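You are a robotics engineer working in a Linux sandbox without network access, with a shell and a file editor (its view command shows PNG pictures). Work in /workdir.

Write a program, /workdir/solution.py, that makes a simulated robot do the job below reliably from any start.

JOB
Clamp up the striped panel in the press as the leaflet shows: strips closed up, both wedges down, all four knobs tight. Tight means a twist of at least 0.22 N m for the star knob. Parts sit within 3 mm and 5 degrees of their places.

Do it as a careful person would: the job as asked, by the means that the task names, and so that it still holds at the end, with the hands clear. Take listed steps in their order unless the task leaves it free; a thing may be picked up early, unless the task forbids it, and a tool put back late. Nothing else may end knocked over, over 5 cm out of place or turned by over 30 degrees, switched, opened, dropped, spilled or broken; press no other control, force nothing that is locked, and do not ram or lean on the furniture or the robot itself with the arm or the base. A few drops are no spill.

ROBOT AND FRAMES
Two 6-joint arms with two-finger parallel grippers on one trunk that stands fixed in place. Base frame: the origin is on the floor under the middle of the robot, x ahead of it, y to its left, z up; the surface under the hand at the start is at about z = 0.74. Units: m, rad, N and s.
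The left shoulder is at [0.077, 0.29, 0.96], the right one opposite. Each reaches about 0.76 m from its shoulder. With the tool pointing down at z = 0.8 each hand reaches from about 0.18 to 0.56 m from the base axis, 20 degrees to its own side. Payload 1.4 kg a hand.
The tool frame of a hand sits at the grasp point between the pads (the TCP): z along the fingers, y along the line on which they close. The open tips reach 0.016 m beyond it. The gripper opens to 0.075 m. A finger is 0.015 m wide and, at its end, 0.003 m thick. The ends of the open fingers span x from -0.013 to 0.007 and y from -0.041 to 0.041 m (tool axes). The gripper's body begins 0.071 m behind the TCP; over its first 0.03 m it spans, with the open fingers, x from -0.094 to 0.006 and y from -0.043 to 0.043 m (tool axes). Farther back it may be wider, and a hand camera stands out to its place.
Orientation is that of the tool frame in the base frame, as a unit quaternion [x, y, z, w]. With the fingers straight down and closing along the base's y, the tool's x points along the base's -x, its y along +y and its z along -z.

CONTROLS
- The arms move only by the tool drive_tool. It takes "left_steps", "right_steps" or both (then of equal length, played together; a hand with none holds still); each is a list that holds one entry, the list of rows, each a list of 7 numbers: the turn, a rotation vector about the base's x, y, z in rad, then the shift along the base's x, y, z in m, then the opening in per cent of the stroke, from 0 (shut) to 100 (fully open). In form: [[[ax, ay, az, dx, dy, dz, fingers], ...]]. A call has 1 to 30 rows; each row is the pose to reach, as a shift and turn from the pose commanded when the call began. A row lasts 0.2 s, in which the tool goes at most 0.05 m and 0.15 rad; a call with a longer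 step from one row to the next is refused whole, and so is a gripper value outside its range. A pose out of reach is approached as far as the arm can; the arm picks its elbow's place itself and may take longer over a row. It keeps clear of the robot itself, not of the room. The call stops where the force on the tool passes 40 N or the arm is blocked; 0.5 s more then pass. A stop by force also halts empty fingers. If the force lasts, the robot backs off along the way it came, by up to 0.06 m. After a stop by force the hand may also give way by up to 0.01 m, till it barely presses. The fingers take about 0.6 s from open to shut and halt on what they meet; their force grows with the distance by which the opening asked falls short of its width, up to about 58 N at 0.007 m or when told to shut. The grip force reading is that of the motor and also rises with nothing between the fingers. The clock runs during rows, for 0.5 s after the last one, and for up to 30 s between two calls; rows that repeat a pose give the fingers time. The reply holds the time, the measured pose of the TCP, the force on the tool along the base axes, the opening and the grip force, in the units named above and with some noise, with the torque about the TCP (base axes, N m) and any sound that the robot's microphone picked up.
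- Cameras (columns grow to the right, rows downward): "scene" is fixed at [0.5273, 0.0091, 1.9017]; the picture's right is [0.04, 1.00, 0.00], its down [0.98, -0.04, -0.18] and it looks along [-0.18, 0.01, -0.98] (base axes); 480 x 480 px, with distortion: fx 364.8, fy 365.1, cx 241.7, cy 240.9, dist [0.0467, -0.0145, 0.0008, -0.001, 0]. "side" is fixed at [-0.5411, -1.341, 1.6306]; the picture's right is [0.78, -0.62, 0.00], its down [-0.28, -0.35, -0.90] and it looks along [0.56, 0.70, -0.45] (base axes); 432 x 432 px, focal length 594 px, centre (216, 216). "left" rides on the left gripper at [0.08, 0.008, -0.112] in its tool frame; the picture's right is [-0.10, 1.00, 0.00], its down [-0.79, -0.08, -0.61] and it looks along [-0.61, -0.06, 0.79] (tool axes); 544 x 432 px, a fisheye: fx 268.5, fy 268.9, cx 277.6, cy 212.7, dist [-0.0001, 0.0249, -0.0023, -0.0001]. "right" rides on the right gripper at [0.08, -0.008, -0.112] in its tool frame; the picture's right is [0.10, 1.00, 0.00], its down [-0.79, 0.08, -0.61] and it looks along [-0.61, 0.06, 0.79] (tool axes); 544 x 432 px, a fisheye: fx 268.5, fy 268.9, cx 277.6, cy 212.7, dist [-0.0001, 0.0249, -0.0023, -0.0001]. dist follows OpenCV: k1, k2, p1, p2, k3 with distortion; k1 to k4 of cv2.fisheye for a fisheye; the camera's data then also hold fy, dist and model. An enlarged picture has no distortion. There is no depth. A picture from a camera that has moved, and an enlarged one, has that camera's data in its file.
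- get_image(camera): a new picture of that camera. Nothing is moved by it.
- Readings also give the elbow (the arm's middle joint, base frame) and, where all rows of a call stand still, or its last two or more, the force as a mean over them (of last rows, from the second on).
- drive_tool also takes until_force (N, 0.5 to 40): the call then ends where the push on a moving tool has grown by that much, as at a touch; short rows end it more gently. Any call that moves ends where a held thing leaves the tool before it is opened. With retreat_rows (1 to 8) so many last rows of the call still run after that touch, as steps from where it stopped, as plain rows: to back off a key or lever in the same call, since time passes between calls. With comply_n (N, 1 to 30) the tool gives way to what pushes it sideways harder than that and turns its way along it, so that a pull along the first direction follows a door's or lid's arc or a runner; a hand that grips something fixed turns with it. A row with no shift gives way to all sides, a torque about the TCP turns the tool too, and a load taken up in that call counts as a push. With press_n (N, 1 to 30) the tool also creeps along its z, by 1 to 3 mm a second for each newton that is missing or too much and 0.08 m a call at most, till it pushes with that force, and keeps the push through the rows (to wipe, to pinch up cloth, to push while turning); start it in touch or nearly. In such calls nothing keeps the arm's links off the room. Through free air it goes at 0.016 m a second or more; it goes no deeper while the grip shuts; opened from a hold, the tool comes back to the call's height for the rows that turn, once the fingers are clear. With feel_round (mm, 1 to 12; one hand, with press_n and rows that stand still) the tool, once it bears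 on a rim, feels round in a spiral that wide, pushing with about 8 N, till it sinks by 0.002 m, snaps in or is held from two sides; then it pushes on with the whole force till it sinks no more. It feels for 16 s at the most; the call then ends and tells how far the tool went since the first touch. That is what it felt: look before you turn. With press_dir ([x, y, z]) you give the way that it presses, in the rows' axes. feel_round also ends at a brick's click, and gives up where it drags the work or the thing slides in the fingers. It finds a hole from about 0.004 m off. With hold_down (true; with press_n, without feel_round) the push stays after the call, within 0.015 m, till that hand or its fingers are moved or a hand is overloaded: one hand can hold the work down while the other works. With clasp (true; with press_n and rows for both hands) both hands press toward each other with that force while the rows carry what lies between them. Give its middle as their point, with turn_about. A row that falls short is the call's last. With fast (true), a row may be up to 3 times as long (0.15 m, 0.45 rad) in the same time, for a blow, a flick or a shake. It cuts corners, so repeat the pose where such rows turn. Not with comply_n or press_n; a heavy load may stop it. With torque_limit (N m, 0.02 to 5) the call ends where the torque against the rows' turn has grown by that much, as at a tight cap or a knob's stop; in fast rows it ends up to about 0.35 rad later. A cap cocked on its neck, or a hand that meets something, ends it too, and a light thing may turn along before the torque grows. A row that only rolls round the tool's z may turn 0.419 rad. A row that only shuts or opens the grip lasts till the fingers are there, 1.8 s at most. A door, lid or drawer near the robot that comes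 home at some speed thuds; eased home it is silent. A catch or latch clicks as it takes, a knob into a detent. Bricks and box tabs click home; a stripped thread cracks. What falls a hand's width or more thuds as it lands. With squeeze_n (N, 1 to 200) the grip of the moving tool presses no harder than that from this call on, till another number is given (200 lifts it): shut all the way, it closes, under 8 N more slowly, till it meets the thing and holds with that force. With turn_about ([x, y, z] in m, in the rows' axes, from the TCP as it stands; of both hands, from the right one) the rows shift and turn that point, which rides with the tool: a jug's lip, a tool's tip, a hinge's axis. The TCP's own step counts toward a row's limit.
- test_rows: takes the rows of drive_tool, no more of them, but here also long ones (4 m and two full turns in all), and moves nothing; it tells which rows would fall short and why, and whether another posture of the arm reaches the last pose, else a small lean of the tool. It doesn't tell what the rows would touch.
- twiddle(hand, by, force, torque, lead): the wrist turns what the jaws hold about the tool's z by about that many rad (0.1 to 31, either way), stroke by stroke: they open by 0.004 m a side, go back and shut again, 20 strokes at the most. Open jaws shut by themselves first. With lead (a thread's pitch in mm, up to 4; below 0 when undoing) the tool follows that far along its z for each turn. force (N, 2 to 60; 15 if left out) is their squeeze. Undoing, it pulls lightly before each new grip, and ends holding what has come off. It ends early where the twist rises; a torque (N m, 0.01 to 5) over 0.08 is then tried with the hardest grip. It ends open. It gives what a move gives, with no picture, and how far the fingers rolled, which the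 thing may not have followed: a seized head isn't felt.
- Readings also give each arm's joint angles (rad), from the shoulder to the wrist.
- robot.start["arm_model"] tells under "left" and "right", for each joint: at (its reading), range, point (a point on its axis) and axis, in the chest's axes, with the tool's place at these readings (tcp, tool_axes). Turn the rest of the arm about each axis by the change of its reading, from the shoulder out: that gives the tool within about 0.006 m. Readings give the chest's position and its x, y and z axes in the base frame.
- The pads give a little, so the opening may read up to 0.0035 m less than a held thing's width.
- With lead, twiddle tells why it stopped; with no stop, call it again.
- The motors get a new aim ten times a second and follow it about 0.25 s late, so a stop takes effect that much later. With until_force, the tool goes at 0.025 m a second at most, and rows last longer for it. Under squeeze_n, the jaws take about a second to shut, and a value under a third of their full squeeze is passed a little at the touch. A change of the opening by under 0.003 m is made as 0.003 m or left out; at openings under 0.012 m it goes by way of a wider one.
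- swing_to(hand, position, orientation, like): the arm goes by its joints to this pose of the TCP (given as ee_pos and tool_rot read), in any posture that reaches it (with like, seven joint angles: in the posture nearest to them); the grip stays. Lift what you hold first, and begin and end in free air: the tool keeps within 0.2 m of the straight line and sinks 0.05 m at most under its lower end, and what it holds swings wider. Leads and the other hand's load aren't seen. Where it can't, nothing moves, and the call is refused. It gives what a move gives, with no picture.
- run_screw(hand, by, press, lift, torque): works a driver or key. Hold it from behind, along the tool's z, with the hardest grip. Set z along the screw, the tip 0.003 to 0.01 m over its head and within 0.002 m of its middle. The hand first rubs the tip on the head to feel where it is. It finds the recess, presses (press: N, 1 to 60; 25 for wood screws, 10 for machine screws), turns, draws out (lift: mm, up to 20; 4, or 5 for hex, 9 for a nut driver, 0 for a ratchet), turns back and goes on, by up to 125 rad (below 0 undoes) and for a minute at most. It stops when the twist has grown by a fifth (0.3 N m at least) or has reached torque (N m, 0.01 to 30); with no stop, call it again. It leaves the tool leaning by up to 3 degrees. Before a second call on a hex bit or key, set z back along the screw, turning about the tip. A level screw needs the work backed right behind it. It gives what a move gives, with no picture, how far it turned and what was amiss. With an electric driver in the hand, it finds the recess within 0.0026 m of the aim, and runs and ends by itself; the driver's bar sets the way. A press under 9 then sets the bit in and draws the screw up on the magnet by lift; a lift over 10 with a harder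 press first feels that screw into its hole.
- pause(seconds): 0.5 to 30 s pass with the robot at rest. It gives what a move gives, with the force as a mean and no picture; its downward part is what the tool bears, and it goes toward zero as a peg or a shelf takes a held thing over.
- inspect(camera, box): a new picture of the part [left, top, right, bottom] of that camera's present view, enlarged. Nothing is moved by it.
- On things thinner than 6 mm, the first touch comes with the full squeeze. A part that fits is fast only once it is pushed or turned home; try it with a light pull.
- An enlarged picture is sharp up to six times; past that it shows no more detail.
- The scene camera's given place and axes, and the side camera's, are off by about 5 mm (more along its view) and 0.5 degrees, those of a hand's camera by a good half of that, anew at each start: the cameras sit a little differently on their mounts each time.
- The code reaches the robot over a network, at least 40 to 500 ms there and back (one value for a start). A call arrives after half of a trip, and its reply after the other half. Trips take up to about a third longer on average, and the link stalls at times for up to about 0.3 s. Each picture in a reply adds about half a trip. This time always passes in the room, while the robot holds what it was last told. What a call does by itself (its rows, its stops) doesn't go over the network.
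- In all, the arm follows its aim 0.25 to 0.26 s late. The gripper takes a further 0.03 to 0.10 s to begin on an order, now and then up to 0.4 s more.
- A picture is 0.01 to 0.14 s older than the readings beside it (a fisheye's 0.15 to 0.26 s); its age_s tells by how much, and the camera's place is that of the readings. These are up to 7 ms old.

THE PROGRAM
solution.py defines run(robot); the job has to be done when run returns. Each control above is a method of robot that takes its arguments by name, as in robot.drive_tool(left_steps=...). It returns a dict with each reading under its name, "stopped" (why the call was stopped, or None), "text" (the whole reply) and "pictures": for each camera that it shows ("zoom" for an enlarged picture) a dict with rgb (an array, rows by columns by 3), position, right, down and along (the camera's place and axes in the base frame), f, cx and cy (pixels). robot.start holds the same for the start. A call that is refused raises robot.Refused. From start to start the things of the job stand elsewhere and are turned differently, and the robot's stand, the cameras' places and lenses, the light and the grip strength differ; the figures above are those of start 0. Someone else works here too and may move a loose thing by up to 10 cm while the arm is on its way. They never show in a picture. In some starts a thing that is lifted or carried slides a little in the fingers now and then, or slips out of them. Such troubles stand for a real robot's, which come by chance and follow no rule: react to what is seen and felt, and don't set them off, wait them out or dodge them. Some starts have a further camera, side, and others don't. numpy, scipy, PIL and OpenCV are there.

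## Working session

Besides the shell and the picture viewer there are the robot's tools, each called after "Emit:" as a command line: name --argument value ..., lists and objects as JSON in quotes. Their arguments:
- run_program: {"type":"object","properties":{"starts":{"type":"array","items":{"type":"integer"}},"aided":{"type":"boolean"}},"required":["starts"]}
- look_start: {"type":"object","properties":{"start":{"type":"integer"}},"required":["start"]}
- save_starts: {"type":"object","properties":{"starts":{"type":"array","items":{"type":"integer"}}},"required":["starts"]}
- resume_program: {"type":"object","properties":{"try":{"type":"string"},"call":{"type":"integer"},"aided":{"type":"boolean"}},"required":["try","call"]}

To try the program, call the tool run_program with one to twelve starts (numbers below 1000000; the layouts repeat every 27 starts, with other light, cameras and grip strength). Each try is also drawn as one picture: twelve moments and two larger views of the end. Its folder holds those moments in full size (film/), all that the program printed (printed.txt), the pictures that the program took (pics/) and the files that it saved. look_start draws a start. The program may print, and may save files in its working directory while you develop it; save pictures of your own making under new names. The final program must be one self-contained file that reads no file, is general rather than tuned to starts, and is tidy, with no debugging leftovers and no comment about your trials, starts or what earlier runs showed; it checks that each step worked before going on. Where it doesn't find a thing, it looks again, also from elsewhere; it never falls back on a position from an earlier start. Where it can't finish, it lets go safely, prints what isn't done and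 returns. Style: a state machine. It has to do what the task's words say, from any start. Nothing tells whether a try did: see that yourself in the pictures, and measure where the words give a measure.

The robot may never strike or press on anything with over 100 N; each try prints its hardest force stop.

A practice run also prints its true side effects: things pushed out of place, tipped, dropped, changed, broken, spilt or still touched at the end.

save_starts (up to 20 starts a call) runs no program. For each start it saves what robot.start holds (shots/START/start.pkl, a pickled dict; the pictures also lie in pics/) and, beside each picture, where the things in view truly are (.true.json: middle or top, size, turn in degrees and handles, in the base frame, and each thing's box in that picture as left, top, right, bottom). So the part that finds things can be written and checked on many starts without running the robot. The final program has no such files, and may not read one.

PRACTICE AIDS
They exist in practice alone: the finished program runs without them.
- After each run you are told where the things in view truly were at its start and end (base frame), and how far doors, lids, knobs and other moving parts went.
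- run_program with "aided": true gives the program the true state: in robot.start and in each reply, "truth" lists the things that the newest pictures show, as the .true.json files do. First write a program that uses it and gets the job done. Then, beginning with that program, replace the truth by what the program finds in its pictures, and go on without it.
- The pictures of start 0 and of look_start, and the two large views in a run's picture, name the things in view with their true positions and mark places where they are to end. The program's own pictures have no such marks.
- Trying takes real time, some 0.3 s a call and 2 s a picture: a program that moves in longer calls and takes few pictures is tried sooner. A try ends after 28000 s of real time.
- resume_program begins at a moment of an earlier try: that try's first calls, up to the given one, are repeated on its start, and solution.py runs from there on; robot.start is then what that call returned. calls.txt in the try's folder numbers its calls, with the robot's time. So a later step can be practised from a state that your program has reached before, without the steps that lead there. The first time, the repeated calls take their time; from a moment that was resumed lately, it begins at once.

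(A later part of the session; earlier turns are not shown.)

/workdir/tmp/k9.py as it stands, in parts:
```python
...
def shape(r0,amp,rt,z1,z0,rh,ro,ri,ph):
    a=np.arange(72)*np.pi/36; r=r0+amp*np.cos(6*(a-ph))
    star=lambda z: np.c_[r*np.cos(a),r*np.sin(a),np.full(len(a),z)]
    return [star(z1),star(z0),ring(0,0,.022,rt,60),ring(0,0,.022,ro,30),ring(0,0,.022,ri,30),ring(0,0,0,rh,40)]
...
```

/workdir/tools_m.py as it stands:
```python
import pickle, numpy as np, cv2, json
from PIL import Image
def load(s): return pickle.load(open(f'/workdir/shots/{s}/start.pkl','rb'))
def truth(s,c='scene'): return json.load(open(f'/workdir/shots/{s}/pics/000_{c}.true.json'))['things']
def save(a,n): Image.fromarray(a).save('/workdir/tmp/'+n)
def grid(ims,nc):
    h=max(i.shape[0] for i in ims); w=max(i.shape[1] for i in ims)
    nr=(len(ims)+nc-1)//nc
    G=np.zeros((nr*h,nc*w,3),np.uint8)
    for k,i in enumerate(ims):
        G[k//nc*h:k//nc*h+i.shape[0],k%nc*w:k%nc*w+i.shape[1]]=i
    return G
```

View /workdir/tmp/o1.png

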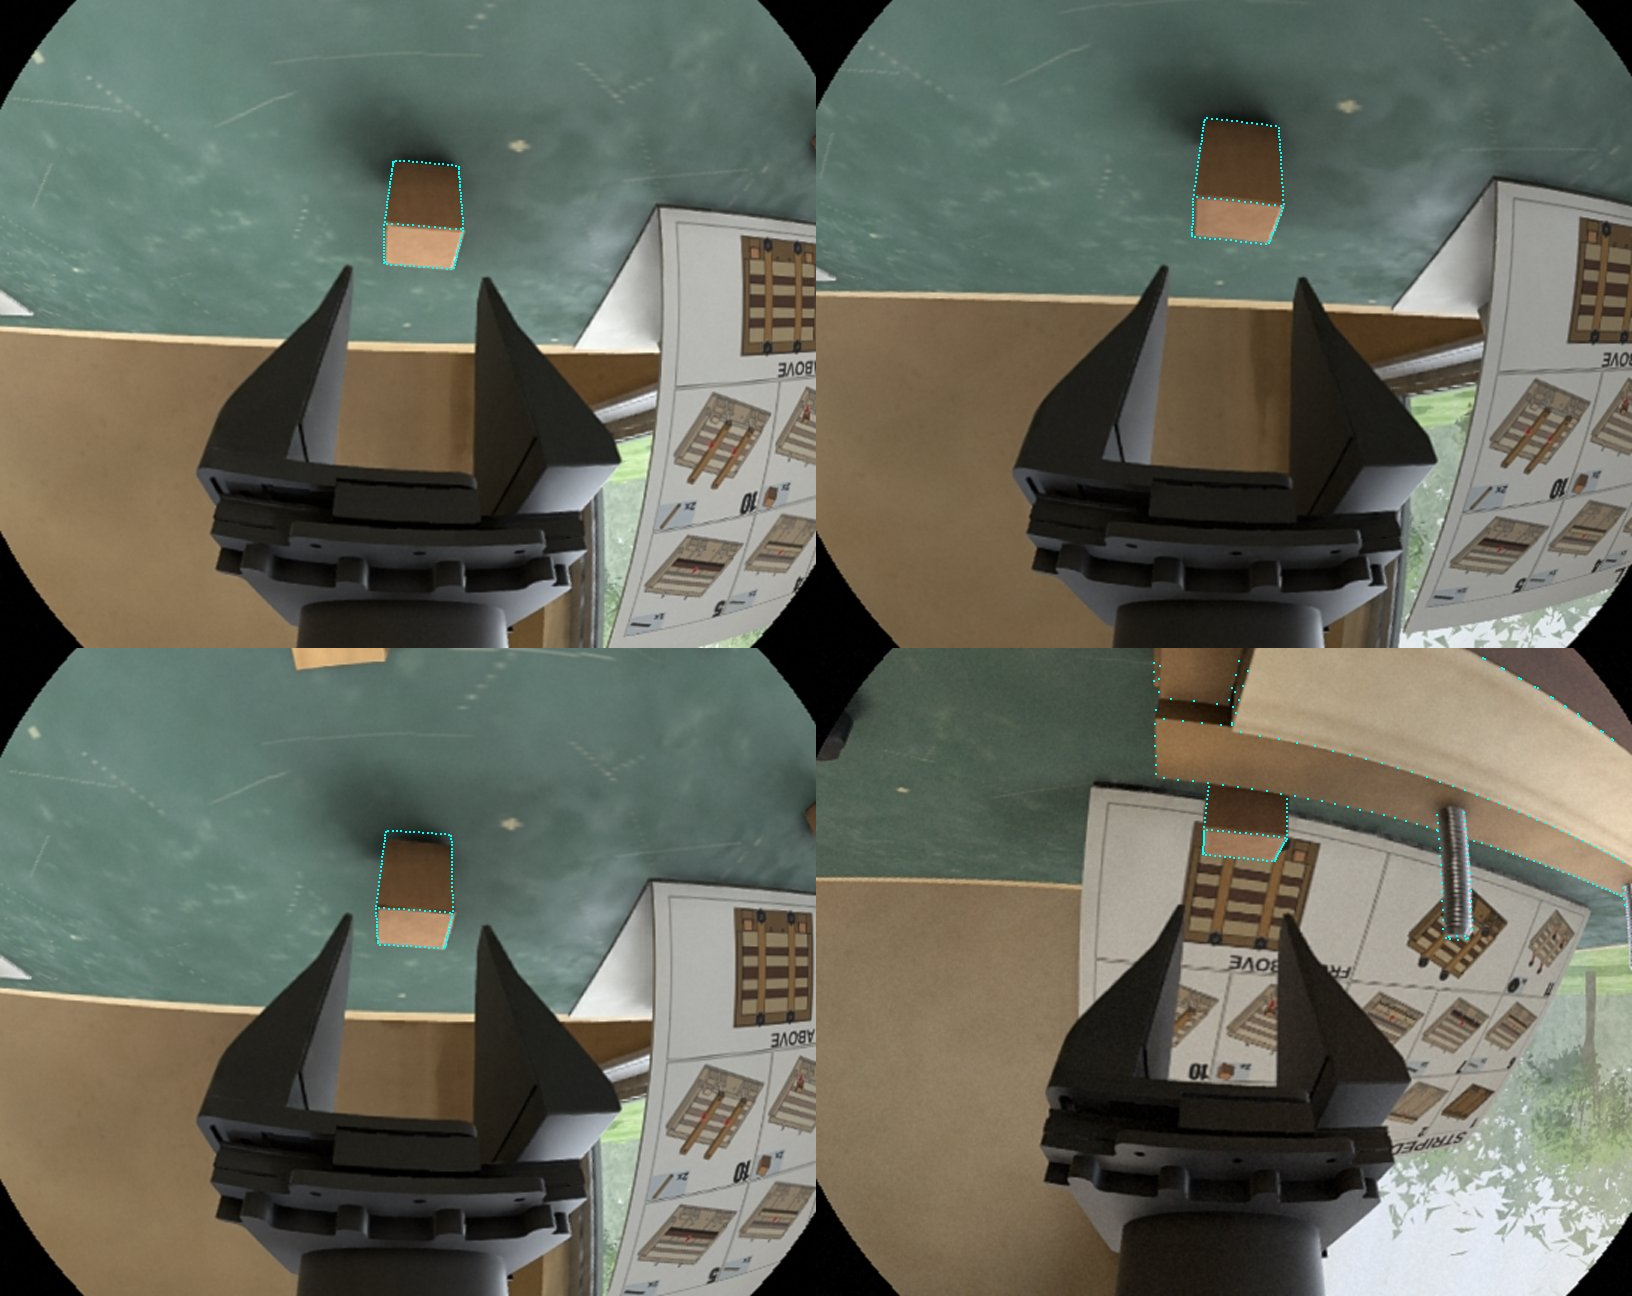

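```bash
cd /workdir; python - <<'E'
import cv2,numpy as np
a=[cv2.imread(f'runs/{d}/m{n:03d}.jpg') for d,n in (('063_start426',93),('063_start426',97),('063_start426',104),('063_start431',76),('063_start431',78),('063_start431',91))]
a=[cv2.resize(i[:,816:],(540,540)) for i in a]
cv2.imwrite('tmp/o1.png',np.vstack([np.hstack(a[:3]),np.hstack(a[3:])]))
E
cat src/c_fit.py; grep -E "^look" runs/063_start431/notes.txt | sed -n '74,80p' | grep -oE "\('wedge[^)]*\)" | tr '\n' ' '
```

```text
# ---------------------------------------------------------------- matching shapes to pictures

FIXED = np.zeros((6, 0))
RANDOM = np.random.default_rng(1)


def lying(shift, turn):
    """The spread of a thing that may slide and turn on a level surface."""
    return np.diag([shift, shift, 0, 0, 0, turn])[:, [0, 1, 5]]


def loose(shift, turn):
    return np.diag(np.r_[np.broadcast_to(shift, 3), np.broadcast_to(turn, 3)])


class Item:
    """A shape in a match. The spread's columns are its one-sigma twists; a rider moves with the camera.

    A match tells how much of its edges is in view (seen), which share of that meets an edge in the
    picture (agree), and that share for the edges that fix its least certain motion (firm).
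    """

    def __init__(self, shape, pose, spread=FIXED, rides=False, measured=True, outline=False):
        self.shape, self.start, self.pose, self.spread = shape, pose, pose, spread
        self.rides, self.measured, self.outline = rides, measured, outline
        self.seen, self.agree, self.firm, self.found = 0, 0.0, 0.0, False

    @property
    def quality(self):
        return (self.agree + self.firm) / 2 if self.spread.size else self.agree


class Match:
    """Finds the camera's and the items' poses at which the items' edges meet those in the pictures."""

    def __init__(self, views, camera, spread, items):
        self.views, self.start, self.camera, self.spread, self.items = views, camera, camera, spread, items
        ends = np.cumsum([spread.shape[1]] + [item.spread.shape[1] for item in items])
        self.own = slice(0, ends[0])
        for item, a, b in zip(items, ends, ends[1:]):
            item.own = slice(a, b)
        self.z = np.zeros(ends[-1])
        self.cov = np.eye(ends[-1])
        self.score = self.agree = 0.0
        self._place(self.z)
        self._sample()

    def _place(self, z):
        self.z = z
        self.camera = self.start.nudged(self.spread @ z[self.own])
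        for item in self.items:
            item.pose = item.start.nudged(item.spread @ z[item.own])
            item.frame = self.start if item.rides else self.camera
            item.local = item.frame.inv @ item.pose

    def _sample(self):
        """Choose the edge points that are in view, each in the sharpest picture that shows it."""
        self.groups = []
        eyes = [item.local.inv for item in self.items]
        for item, eye in zip(self.items, eyes):
            if not item.measured:
                continue
            P, T = item.shape.edges(eye.p)
            C = item.local(P)
            which = np.full(len(P), -1)
            for k, view in sorted(enumerate(self.views), key=lambda e: e[1].focal[0]):
                which[view.shows(C)] = k
            keep = np.flatnonzero(which >= 0)
            for other, inward in zip(self.items, eyes):
                if len(keep) and not item.outline:
                    keep = keep[~other.shape.hides(inward(C[keep]), inward.p)]
            for k, view in enumerate(self.views):
                mine = keep[which[keep] == k]
                if len(mine):
                    length = np.linalg.norm(view.pixels(item.local(P[mine] + 1e-3 * T[mine])) - view.pixels(C[mine]), axis=1)
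                    self.groups.append((item, view, P[mine], T[mine], np.clip(length * 1.5, 0, 1)))

    def _project(self):
        """For each picture: the points' pixels, normals, weights, items and their motion per variable."""
        out = {}
        for item, view, P, T, weight in self.groups:
            C = item.local(P)
            uv, G = view.pixels(C), view.gradient(C)
            tangent = unit(np.einsum("nij,nj->ni", G, T @ item.local.R.T) + 1e-9)
            G = G @ item.frame.R.T
            J = np.zeros((len(P), 2, len(self.z)))
            lever = P @ item.pose.R.T
            J[..., item.own] = np.concatenate([G, np.cross(lever[:, None], G)], 2) @ item.spread
            if not item.rides:
                lever = lever + item.pose.p - self.camera.p
                J[..., self.own] = -np.concatenate([G, np.cross(lever[:, None], G)], 2) @ self.spread
            owner = np.full(len(P), self.items.index(item))
            out.setdefault(view, []).append((uv, np.c_[-tangent[:, 1], tangent[:, 0]], weight, owner, J))
        return [(view, *(np.concatenate(x) for x in zip(*parts))) for view, parts in out.items()]

    def search(self, tries=3, crowd=1200):
        """Anneal a crowd of guesses on the edge maps, then refine the best distinct ones."""
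        total = sum(len(group[2]) for group in self.groups)
        if total < 12:
            return self.refine()
        parts = []
        for view, uv, normal, weight, _, J in self._project():
            pick = RANDOM.random(len(uv)) < weight * 350 / total
            facing = np.round(np.arctan2(normal[pick, 1], normal[pick, 0]) * 8 / np.pi).astype(int) % 8
            parts.append((view, np.float32(uv[pick]), facing, np.float32(J[pick])))
        motion = np.concatenate([J.reshape(-1, len(self.z)) for *_, J in parts])
        _, size, axes = np.linalg.svd(motion / np.sqrt(max(len(motion), 1) / 2), full_matrices=False)
        axes, size = axes[size > 1.0], size[size > 1.0]
        if not len(size):
            return self.refine()
        parts = [(view, uv, facing, J @ np.float32(axes.T)) for view, uv, facing, J in parts]

        def cost(guesses, blur):
            misses = []
            for view, uv, facing, J in parts:
                at = (uv[..., None] + J @ np.float32(guesses.T) + 0.5).astype(np.int32)
                x, y = np.clip(at[:, 0], 0, view.size[0] - 1), np.clip(at[:, 1], 0, view.size[1] - 1)
                misses.append(np.minimum(view.edge_maps[facing[:, None], y, x] / blur, 1))
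            return np.concatenate(misses).mean(0) + 0.004 * (guesses ** 2).sum(1)

        guesses = RANDOM.normal(size=(2 * crowd, len(size))) * 1.2
        guesses[0] = 0
        for blur in np.geomspace(np.clip(size[0] * 0.6, 3, 14), 2.5, 6):
            best = guesses[np.argsort(cost(guesses, blur))[:crowd // 12]]
            step = np.minimum(blur * 0.45 / size, 0.6)
            guesses = np.r_[best, np.repeat(best, 11, 0) + RANDOM.normal(size=(11 * len(best), len(size))) * step]
        guesses = guesses[np.argsort(cost(guesses, 2.5))]
        results = []
        for _ in range(tries):
            if len(guesses):
                self._place(guesses[0] @ axes)
                self.refine((5, 3, 2))
                results.append((self.score, self.z))
                guesses = guesses[np.linalg.norm((guesses - guesses[0]) * size, axis=1) > 4]
        self._place(max(results, key=lambda r: r[0])[1])
        return self.refine((3, 2, 2))

    def brightness(self, C):
        """The pictures' brightness at points in the camera's frame, or NaN where they are hidden."""
        points, shade = C.reshape(-1, 3), np.full(C.shape[:-1], np.nan).ravel()
        hidden = np.any([item.shape.hides(item.local.inv(points), item.local.inv.p) for item in self.items], 0)
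        for view in self.views:
            uv, shown = np.float32(view.pixels(points)), view.shows(points) & ~hidden
            shade[shown] = cv2.remap(np.float32(view.rgb).mean(2), uv[:, :1], uv[:, 1:], cv2.INTER_LINEAR)[shown, 0]
        return shade.reshape(C.shape[:-1])

    def retry(self, item, starts, spread, margin=0.03):
        """Search for one item alone, from other starts and more widely, and keep what fits better by the margin."""
        others = [Item(other.shape, item.frame @ other.local, measured=False) for other in self.items if other is not item]
        rivals = [Item(item.shape, start, spread) for start in starts]
        for rival in rivals:
            Match(self.views, item.frame, FIXED, [rival] + others).search(3, 720)
        best = max(rivals, key=lambda rival: rival.quality * min(2 * rival.seen / item.seen, 1))
        if best.quality > item.quality + margin and best.agree > item.agree + margin and 2 * best.seen > item.seen:
            item.start, self.z[item.own] = best.pose, 0
            self._place(self.z)
            self.refine()

    def refine(self, reaches=(5, 3, 2, 2)):
        """Robust least squares on the colour steps found across the edges."""
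        self._sample()
        for item in self.items:
            item.seen, item.agree, item.firm = 0, 0.0, 0.0
        if not self.groups:
            return self
        for reach in reaches:
            rows = [(np.einsum("ni,nik->nk", normal, J), weight, owner, *view.edge_peaks(uv, normal, reach))
                    for view, uv, normal, weight, owner, J in self._project()]
            A, weight, owner, offset, strength = (np.concatenate(x) for x in zip(*rows))
            trust = np.minimum(strength / 10, 1) * (strength / np.maximum(strength[:, :1], 1e-6)) ** 0.5
            step = np.zeros(len(self.z))
            for width in np.geomspace(reach / 2, max(reach / 5, 0.5), 4):
                miss = offset - (A @ step)[:, None]
                pull = trust / (1 + (miss / width) ** 2) ** 2
                nearest = pull.argmax(1)[:, None]
                w = np.take_along_axis(pull, nearest, 1)[:, 0] * weight / max(width, 1.2) ** 2
                information = (A.T * w) @ A + np.eye(len(step))
                step = np.linalg.solve(information, A.T @ (w * np.take_along_axis(offset, nearest, 1)[:, 0]) - self.z)
            self._place(self.z + step)
        hit = ((np.abs(offset - (A @ step)[:, None]) < 1.0) & (strength > 3)).any(1) * weight
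        for k, item in enumerate(self.items):
            item.seen = weight[owner == k].sum()
            item.agree = hit[owner == k].sum() / max(item.seen, 1)
            mine = A[owner == k, item.own]
            if mine.size:
                whole, met = ((mine.T * w[owner == k]) @ mine + np.eye(mine.shape[1]) for w in (weight, hit))
                item.firm = np.linalg.eigvals(np.linalg.solve(whole, met)).real.min()
        self.cov = np.linalg.inv(information)
        self.agree = hit.sum() / max(weight.sum(), 1)
        self.score = self.agree - 0.002 * self.z @ self.z
        return self
('wedge', 75, 0.83, 0.64) ('wedge', 74, 0.81, 0.66) ('wedge', 57, 0.74, 0.26) ('wedge', 96, 0.77, 0.61) ('wedge', 88, 0.58, 0.08) ('wedge', 84, 0.75, 0.66) ('wedge', 89, 0.61, 0.09) ('wedge', 78, 0.77, 0.68) ('wedge', 89, 0.6, 0.08) ('wedge', 67, 0.87, 0.86) ('wedge', 90, 0.72, 0.34) 
```

View /workdir/tmp/o1.png

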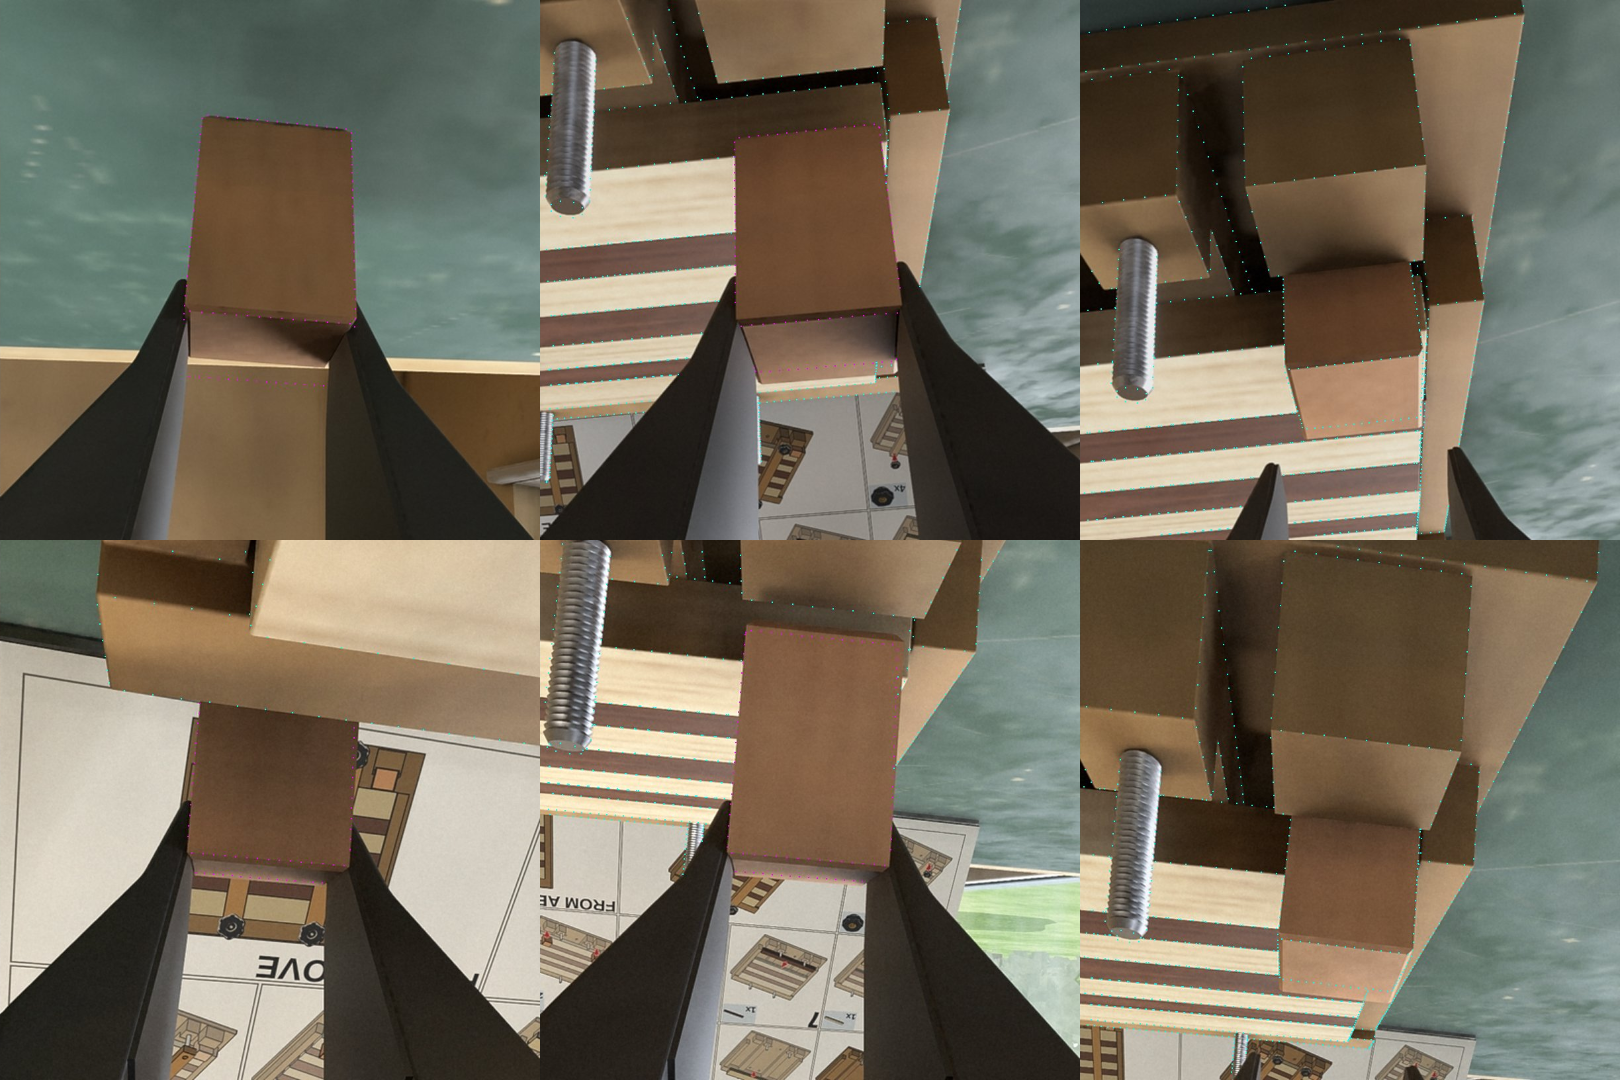

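```bash
cd /workdir; grep -vE "guess|^move|still|^CALL|^look" runs/063_start427/notes.txt | awk '/SET_WEDGE/{f=1} f' | grep -v "grasp change" | tr '\n' '|' | sed 's/|  pic / #/g' | tr '|' '\n' | sed -n 14,75p | cut -c1-170; grep "strip 6 short" runs/063_start427/notes.txt | tail -1; echo ======; grep -vE "guess|^move|still|^CALL|^look" runs/063_start424/notes.txt | tr '\n' '|' | sed 's/|  pic / #/g' | tr '|' '\n' | sed -n 28,75p | cut -c1-170
```

```text
FETCH wedge right lean 1.11  cost 2.616 0 [ 0.65 -0.1   0.74] 0.0 direct #74
pick wedge seen off [ -0.38  -2.33   0.     0.     0.   -13.08] 0.62
gripped wedge 0.0293 0.03 off [1.61 0.39 1.1 ] #75 #76 #77
  wedge miss [-0.06 -1.47  0.  ] [-1.05  6.47  0.14 -0.1 ] #78
  wedge miss [ 1.21  1.32 -0.  ] [ 0.22 -3.13  2.09  4.36] #79
  wedge miss [-1.07 -0.02 -0.  ] [ 1.    0.92 -0.06  0.59] #80
  wedge in [-100.33  103.23   46.98] #81
  wedge miss [-0.65  2.16 -0.  ] [ 2.3  -3.29 -1.32 -3.86] #82
  wedge miss [ 0.39 -0.63  0.  ] [-0.63  0.98  1.27 -1.12] #83
  wedge in [-98.04 101.9   44.75] #84
  wedge miss [ 0.74 -1.03  0.  ] [-1.37  1.72  9.84  1.03] #85
  wedge in [-99.22 103.26  47.03] #86
  wedge miss [ 0.54  0.62 -0.  ] [ 0.44 -5.7   4.29 -0.8 ] #87
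  wedge in [-99.94 103.    47.12] #88
  wedge miss [0.34 0.48 0.  ] [-0.33 -3.94  7.12  3.66] #89
  wedge in [-100.5   103.27   46.89] #90
  wedge miss [ 0.2  -2.68 -0.  ] [0.17 5.84 4.12 4.3 ] #91
  wedge miss [-0.31  0.53 -0.  ] [0.55 3.39 1.98 2.9 ]
  retry wedge 0.5362 0.0534 #92
  wedge in [-105.03  104.22   45.9 ]
TROUBLE a wedge does not enter its slot
STATE RECOVER 429 602.0
STATE SURVEY 435 608.9
SURVEY [('press', 0), ('leaflet', 0), ('bar', 1.9), ('bar', 1.9), ('knob', 1.7), ('knob', 1.7), ('knob', 1.7), ('knob', 1.6), ('stranger', 0), ('stranger', 0), ('stranger
MISSING [] 
STATE SET_WEDGE 447 619.2
FETCH wedge left lean 0.15  cost 0 0 [0.37 0.13 0.79] 0.0 direct #93
pick wedge seen off [ 5.08  0.96  0.    0.   -0.    4.19] 0.44
TROUBLE a wedge has been moved
STATE RECOVER 450 633.4
STATE SURVEY 453 635.4
SURVEY [('press', 0), ('leaflet', 0), ('bar', 1.9), ('bar', 1.9), ('knob', 1.7), ('knob', 1.7), ('knob', 1.7), ('knob', 1.6), ('stranger', 0), ('stranger', 0), ('stranger
MISSING [] 
STATE SET_WEDGE 466 643.7
FETCH wedge left lean 0.15  cost 0 0 [0.38 0.13 0.79] 0.0 direct #94
pick wedge seen off [ 0.06 -0.1   0.    0.    0.    1.29] 0.47
gripped wedge 0.0 0.03 off [0.66 0.14 1.2 ]
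TROUBLE the fingers missed the wedge
STATE RECOVER 472 661.8
STATE SURVEY 475 663.4
SURVEY [('press', 0), ('leaflet', 0), ('bar', 1.9), ('bar', 1.9), ('knob', 1.7), ('knob', 1.7), ('knob', 1.7), ('knob', 1.6), ('stranger', 0), ('stranger', 0), ('stranger
MISSING [] 
STATE SET_WEDGE 488 671.7
FETCH wedge left lean 0.15  cost 0 0 [0.38 0.13 0.79] 0.0 direct
  retry wedge 0.4703 0.257 #95
pick wedge seen off [-0.04 -0.1   0.   -0.   -0.    0.9 ] 0.47
gripped wedge 0.0 0.03 off [-0.3   0.64  0.91]
TROUBLE the fingers missed the wedge
STATE RECOVER 495 691.4
STATE SURVEY 497 691.4
SURVEY [('press', 0), ('leaflet', 0), ('bar', 1.9), ('bar', 1.9), ('knob', 1.7), ('knob', 1.7), ('knob', 1.7), ('knob', 1.6), ('stranger', 0), ('stranger', 0), ('stranger
MISSING [] 
STATE SET_WEDGE 508 697.9
FETCH wedge left lean 0.15  cost 0 0 [0.38 0.13 0.79] 0.0 direct #96
pick wedge seen off [-0.02  0.11  0.    0.   -0.    0.18] 0.48
gripped wedge 0.0 0.03 off [ 0.08 -0.01  1.24]
TROUBLE the fingers missed the wedge
STATE RECOVER 514 716.6
STATE SURVEY 516 716.6
SURVEY [('press', 0), ('leaflet', 0), ('bar', 1.9), ('bar', 1.9), ('knob', 1.7), ('knob', 1.7), ('knob', 1.7), ('knob', 1.7), ('stranger', 0), ('stranger', 0), ('stranger
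MISSING [] 
STATE SET_WEDGE 527 723.1
strip 6 short 2.2091 slack [2.18 2.26] [1.81 1.63 1.88 1.92 2.17 2.06]
======
  grasp change [-0.74 -0.33  0.13  6.74 -3.79 -2.72] #12
  grasp change [ 0.15 -0.1  -0.06  2.34  1.29  0.48] #13
SITS wide ash [-0.1, 0.9, 0.0, 0.0, -0.0, -4.6]
STATE CLOSE_STRIP 82 136.9 #14
SITS wide ash [0.6, -0.1, 0.1, 5.7, -1.2, -4.4] #15
strip 0 short 11.3058 slack [11.66 12.  ] [] #16
strip 0 short 11.8297 slack [11.44 11.88] []
STATE LAY_STRIP 97 167.6
FETCH narrow walnut left lean 0.93  cost 0 0 [0.53 0.11 0.74] 0.0 direct #17
pick narrow walnut seen off [ 0.11  0.38  0.    0.    0.   -0.25] 0.8
gripped narrow walnut 0.0271 0.028 off [1.11 0.08 0.78] #18
  grasp change [-0.1  -0.18  0.5  -0.14  2.47 -1.59]
  retry narrow walnut 0.5317 0.2774 #19
  grasp change [ -3.67  -0.1   -3.2    5.59 -14.09  -5.15]
RELAY #20
  grasp change [-0.14 -0.03 -0.02  1.09 -2.07  0.57]
RELAY #21
  grasp change [-0.24 -0.   -0.05  0.14 -3.54  0.05]
RELAY
TROUBLE a strip does not go down between the rails
STATE RECOVER 126 223.2
STATE SURVEY 132 229.5
SURVEY [('press', 0), ('leaflet', 0), ('bar', 2.0), ('wide ash', 2.0), ('narrow ash', 1.9), ('wide walnut', 1.9), ('bar', 1.8), ('narrow ash', 1.8), ('narrow walnut', 1.7
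MISSING [] 
STATE LAY_STRIP 144 240.1
FETCH narrow walnut right lean 0.15  cost 0 0 [ 0.48 -0.08  0.79] 0.0 direct
  retry narrow walnut 0.3469 0.1609 #22
pick narrow walnut seen off [ 2.59 -2.09  0.   -0.   -0.   83.5 ] 0.57
gripped narrow walnut 0.0 0.028 off [-0.11  0.44 -0.34]
TROUBLE the fingers missed the narrow walnut
STATE RECOVER 151 270.5
STATE SURVEY 153 270.5
SURVEY [('press', 0), ('leaflet', 0), ('bar', 2.0), ('wide ash', 2.0), ('narrow ash', 2.0), ('wide walnut', 1.9), ('bar', 1.8), ('narrow ash', 1.8), ('narrow walnut', 1.7
MISSING [] 
STATE LAY_STRIP 165 281.0
FETCH narrow walnut right lean 0.15  cost 0.0114 0 [ 0.48 -0.08  0.79] 0.0 direct #23
pick narrow walnut seen off [ 1.43 -0.22  0.   -0.   -0.    2.25] 0.6
gripped narrow walnut 0.0 0.028 off [-0.52  0.07  1.82]
TROUBLE the fingers missed the narrow walnut
STATE RECOVER 172 305.2
STATE SURVEY 174 305.2
SURVEY [('press', 0), ('leaflet', 0), ('bar', 2.0), ('wide ash', 2.0), ('narrow ash', 1.9), ('wide walnut', 1.9), ('bar', 1.8), ('narrow ash', 1.8), ('narrow walnut', 1.7
MISSING [] 
STATE LAY_STRIP 186 315.5
FETCH narrow walnut right lean 0.15  cost 0.029 0 [ 0.49 -0.08  0.79] 0.0 direct #24
pick narrow walnut seen off [ 0.16 -0.28  0.   -0.    0.    0.42] 0.64
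gripped narrow walnut 0.0 0.028 off [-0.59 -3.48  1.88]
TROUBLE the fingers missed the narrow walnut
```

```bash
cd /workdir; cat tmp/off.py | head -50 | cut -c1-200; sed -n 52,100p dev.py | cut -c1-200; ls runs/063_start431 | grep -v "^m[0-9]\|^ck_" ; ls runs/063_start431/pics | head; head -c 600 runs/063_start431/calls.txt; df -h /workdir | tail -1
```

```text
import sys; sys.path.insert(0,'/workdir')
from dev import *
import core; core.note=print
class Fake:
    start=load(0); Refused=Exception
def ck(path): return restore(Fake(),path)
def attach(job,r):
    job.robot=job.survey.robot=r
    for h in job.hands: h.robot=r
def checkpoint(job,name):
    r=job.robot; attach(job,None); v,job.survey.views=job.survey.views,[]; p,job.survey.plan=getattr(job.survey,'plan',None),None
    pickle.dump((job,r.n,DEV.n),open(f'ck_{name}.pkl','wb')); attach(job,r); job.survey.views,job.survey.plan=v,p
def restore(robot,path):
    job,n,DEV.n=pickle.load(open(glob.glob('/workdir/runs/'+path)[0],'rb')); attach(job,Counted(robot,n))
    for t in job.things: t.shape=SHAPES.get(t.kind,t.shape)
    return job
import glob
def hook(job,state):
    checkpoint(job,job.robot.n)
    if state is State.RECOVER:
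        for h in job.hands:
            if not h.parked: job.robot.get_image(camera=h.name)
        job.robot.get_image(camera='scene')
DEV.hook=staticmethod(hook)
def rep(job,tag=''):
    T=job.robot.get_image(camera='scene').get('truth',[]); o=job.press.pose.p; o=np.array([.415+.05*round((o[0]-.415)/.05),-.07+.05*round((o[1]+.07)/.05),.74])
    note('TRUTH',tag,' '.join('%s%s'%(t['name'].split()[-1][:2],np.round((t['centre']-o)*1e3).astype(int).tolist()) for t in sorted(T,key=lambda t:(t['name'].split()[-1],-t['centre'][0])) if t['centre
class Halt(Exception): pass
def hook(job,state):
    checkpoint(job,job.robot.n)
    if state is State.RECOVER:
        for h in job.hands:
            if not h.parked: job.robot.get_image(camera=h.name)
        job.robot.get_image(camera='scene')
    if state.name in getattr(DEV,'report',()): rep(job)
    if state.name in getattr(DEV,'halt',()):
        for h in job.hands: job.retire(h)
        rep(job); raise Halt
DEV.hook=staticmethod(hook)
Thing.settled=False
calls.txt
film
film.png
notes.txt
pics
printed.txt
solution.py
000_left.json
000_left.png
000_right.json
000_right.png
000_scene.json
000_scene.png
000_side.json
000_side.png
003_scene.json
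003_scene.png
1 2.1 s swing_to
2 3.6 s swing_to
3 3.7 s get_image
4 5.3 s inspect
5 5.6 s inspect
6 5.8 s inspect
7 6.0 s inspect
8 6.2 s inspect
9 6.5 s inspect
10 6.7 s inspect
11 7.0 s inspect
12 17.6 s inspect
13 24.1 s drive_tool
14 25.3 s pause
15 25.4 s get_image
16 28.7 s drive_tool
17 29.9 s pause
18 30.0 s get_image
19 34.8 s drive_tool
20 36.0 s pause
21 36.1 s get_image
22 36.5 s inspect
23 43.4 s drive_tool
24 46.1 s drive_tool
25 47.0 s swing_to
26 53.7 s drive_tool
27 54.6 s drive_tool
28 55.8 s pause
29 57.0 s pause
30 57.3 s get_image
31 60.6 s drive_tool
32 61.8 s pause
33 62.9 s pause
34 /dev/vda        252G   23G   59G  29% /
```

```bash
cd /workdir; python - <<'E'
import cv2,numpy as np
def im(d,n,part):
    i=cv2.imread(f'runs/{d}/m{n:03d}.jpg')
    i=i[:,816:] if part and i.shape[1]>816 else cv2.copyMakeBorder(i[:648,:816],0,168,0,0,0)
    return cv2.resize(i,(600,600))
a=[im('063_start427',74,0),im('063_start427',77,1),im('063_start427',81,1),im('063_start427',92,1),im('063_start427',93,0),im('063_start427',94,0)]
cv2.imwrite('tmp/o1.png',np.vstack([np.hstack(a[:3]),np.hstack(a[3:])]))
a=[cv2.imread(f'runs/063_start424/m{n:03d}.jpg') for n in (18,19,21,23)]
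cv2.imwrite('tmp/o2.png',np.vstack([np.hstack(a[:2]),np.hstack(a[2:])]))
E
grep -vE "guess|still|^CALL" runs/063_start424/notes.txt | awk '/FETCH narrow walnut left/{f=1} /STATE SURVEY 132/{f=0} f' | cut -c1-260
```

```text
FETCH narrow walnut left lean 0.93  cost 0 0 [0.53 0.11 0.74] 0.0 direct
move right 24 dq [-2.96 -4.94  2.77 -2.24 -3.39 -3.11] dp [-0.1   0.28  0.03] F [ 0.7 -2.2  2.3] [0.08 0.08 0.04] w 0.0499
move left 23 dq [ 1.36  1.85 -1.81  8.34 -0.48  1.82] dp [-1.27 -0.21 -1.55] F [-1.3  0.2  1.8] [ 0.02  0.06 -0.02] w 0.0446
look left agree 0.7994 cam [ 0.58  0.69 -0.32 -1.12  0.31  1.09] [('press', 458, 0.67, 0.0), ('wide ash', 52, 0.98, 0.99), ('narrow ash', 137, 0.96, 0.91), ('narrow walnut', 172, 0.88, 0.73), ('narrow walnut', 215, 0.83, 0.69), ('wide ash', 164, 0.84, 0.67)]
  pic 17
pick narrow walnut seen off [ 0.11  0.38  0.    0.    0.   -0.25] 0.8
move left 4 dq [ 0.06  2.31 -1.29 -0.81 -1.22  0.18] dp [ 0.12 -0.32 -0.6 ] F [-1.7  1.8  3.5] [0.02 0.13 0.04] w 0.0446
move left 2 dq [ 1.05  5.08 -0.3  -4.48  2.7  -2.08] dp [-0.15  0.12 -1.44] F [-0.4  1.2  1.9] [-0.01  0.1  -0.01] w 0.0446
gripped narrow walnut 0.0271 0.028 off [1.11 0.08 0.78]
move left 3 dq [-0.36  5.21  1.26  9.32  0.6  -2.59] dp [-2.68  1.87 -4.04] F [ 2.6 -0.7 -4.3] [-0.05 -0.02  0.03] w 0.0271
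look left agree 0.7928 cam [0.06 0.4  0.14 1.   0.53 0.13] [('press', 305, 0.67, 0.0), ('wide ash', 51, 0.94, 0.99), ('narrow ash', 136, 0.98, 0.92), ('narrow walnut', 211, 0.71, 0.57), ('wide ash', 72, 0.99, 1.0), ('narrow walnut', 67, 0.9, 0.8)]
  pic 18
  grasp change [-0.1  -0.18  0.5  -0.14  2.47 -1.59]
move left 30 dq [-2.76 -4.49 -0.47  7.89  1.27  5.67] dp [0.19 1.6  1.63] F [ 0.6 -1.  -0.8] [0.03 0.05 0.01] w 0.0269
  retry narrow walnut 0.5317 0.2774
look left agree 0.8235 cam [-0.16  0.16 -0.73  0.11  0.54  0.03] [('press', 553, 0.81, 0.0), ('wide ash', 145, 0.95, 0.86), ('narrow walnut', 38, 0.57, 0.43)]
  pic 19
  grasp change [ -3.67  -0.1   -3.2    5.59 -14.09  -5.15]
move left 12 dq [ -1.03  -8.29  -3.53  -8.49 -17.5    2.47] dp [ 2.09 -3.36  7.49] F [-3.7  1.   0.9] [-0.14  0.01 -0.02] w 0.0269
RELAY
move left 3 dq [-0.54  0.18  5.78 -4.79  5.81 -1.37] dp [ 0.05  1.23 -1.9 ] F [ 3.5 -2.  -3.1] [ 0.07 -0.03  0.02] w 0.0269
move left 4 dq [ -0.54 -12.39  17.12 -15.2    2.     1.56] dp [-0.3   0.72  2.38] F [0.2 1.  1.6] [0.09 0.01 0.  ] w 0.0269
look left agree 0.7635 cam [ 0.59  0.33  0.81 -1.43 -1.41  1.19] [('press', 554, 0.72, 0.0), ('wide ash', 146, 0.96, 0.92), ('narrow walnut', 40, 0.59, 0.44)]
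  pic 20
  grasp change [-0.14 -0.03 -0.02  1.09 -2.07  0.57]
move left 13 dq [  0.26  -8.06  -2.84 -10.01 -25.51  -1.78] dp [ 1.04 -4.73  7.91] F [-5.1  2.6  1.3] [-0.19 -0.01 -0.06] w 0.0269
RELAY
move left 3 dq [ 0.01  1.91  6.12 -5.51  5.86  1.48] dp [-0.47  1.11 -2.85] F [ 3.7 -1.6 -2.5] [ 0.06 -0.01  0.  ] w 0.0269
move left 4 dq [-2.25 -7.67  7.99 -8.3   4.22 -1.5 ] dp [1.45 1.28 1.96] F [-1.4  0.5  0.7] [ 0.05 -0.04  0.03] w 0.0269
look left agree 0.838 cam [ 0.17  0.19  0.1  -0.78 -1.27  0.01] [('press', 559, 0.82, 0.0), ('wide ash', 145, 0.96, 0.86), ('narrow walnut', 47, 0.67, 0.41)]
  pic 21
  grasp change [-0.24 -0.   -0.05  0.14 -3.54  0.05]
move left 13 dq [  1.23  -8.26   2.65 -21.12 -29.16  -1.72] dp [ 0.72 -5.72  7.6 ] F [-4.   1.7  1.6] [-0.15  0.03 -0.01] w 0.0269
RELAY
move left 3 dq [-0.03 22.84 -9.54 18.    7.79 -7.38] dp [ -2.28   2.63 -11.16] F [ 3.4 -0.5 -2.2] [ 0.13  0.   -0.02] w 0.0269
TROUBLE a strip does not go down between the rails
STATE RECOVER 126 223.2
move left 6 dq [-2.86  5.72  0.7   0.88  0.46 -3.05] dp [ 0.29  1.73 -3.28] F [-0.9  0.1 -3.3] [ 0.04 -0.07  0.03] w 0.0269
move left 8 dq [ 0.91  0.79 -6.16 15.35  0.02  2.67] dp [-1.4   0.12  0.11] F [-2.3  0.3  1.5] [0.07 0.1  0.01] w 0.0269
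```

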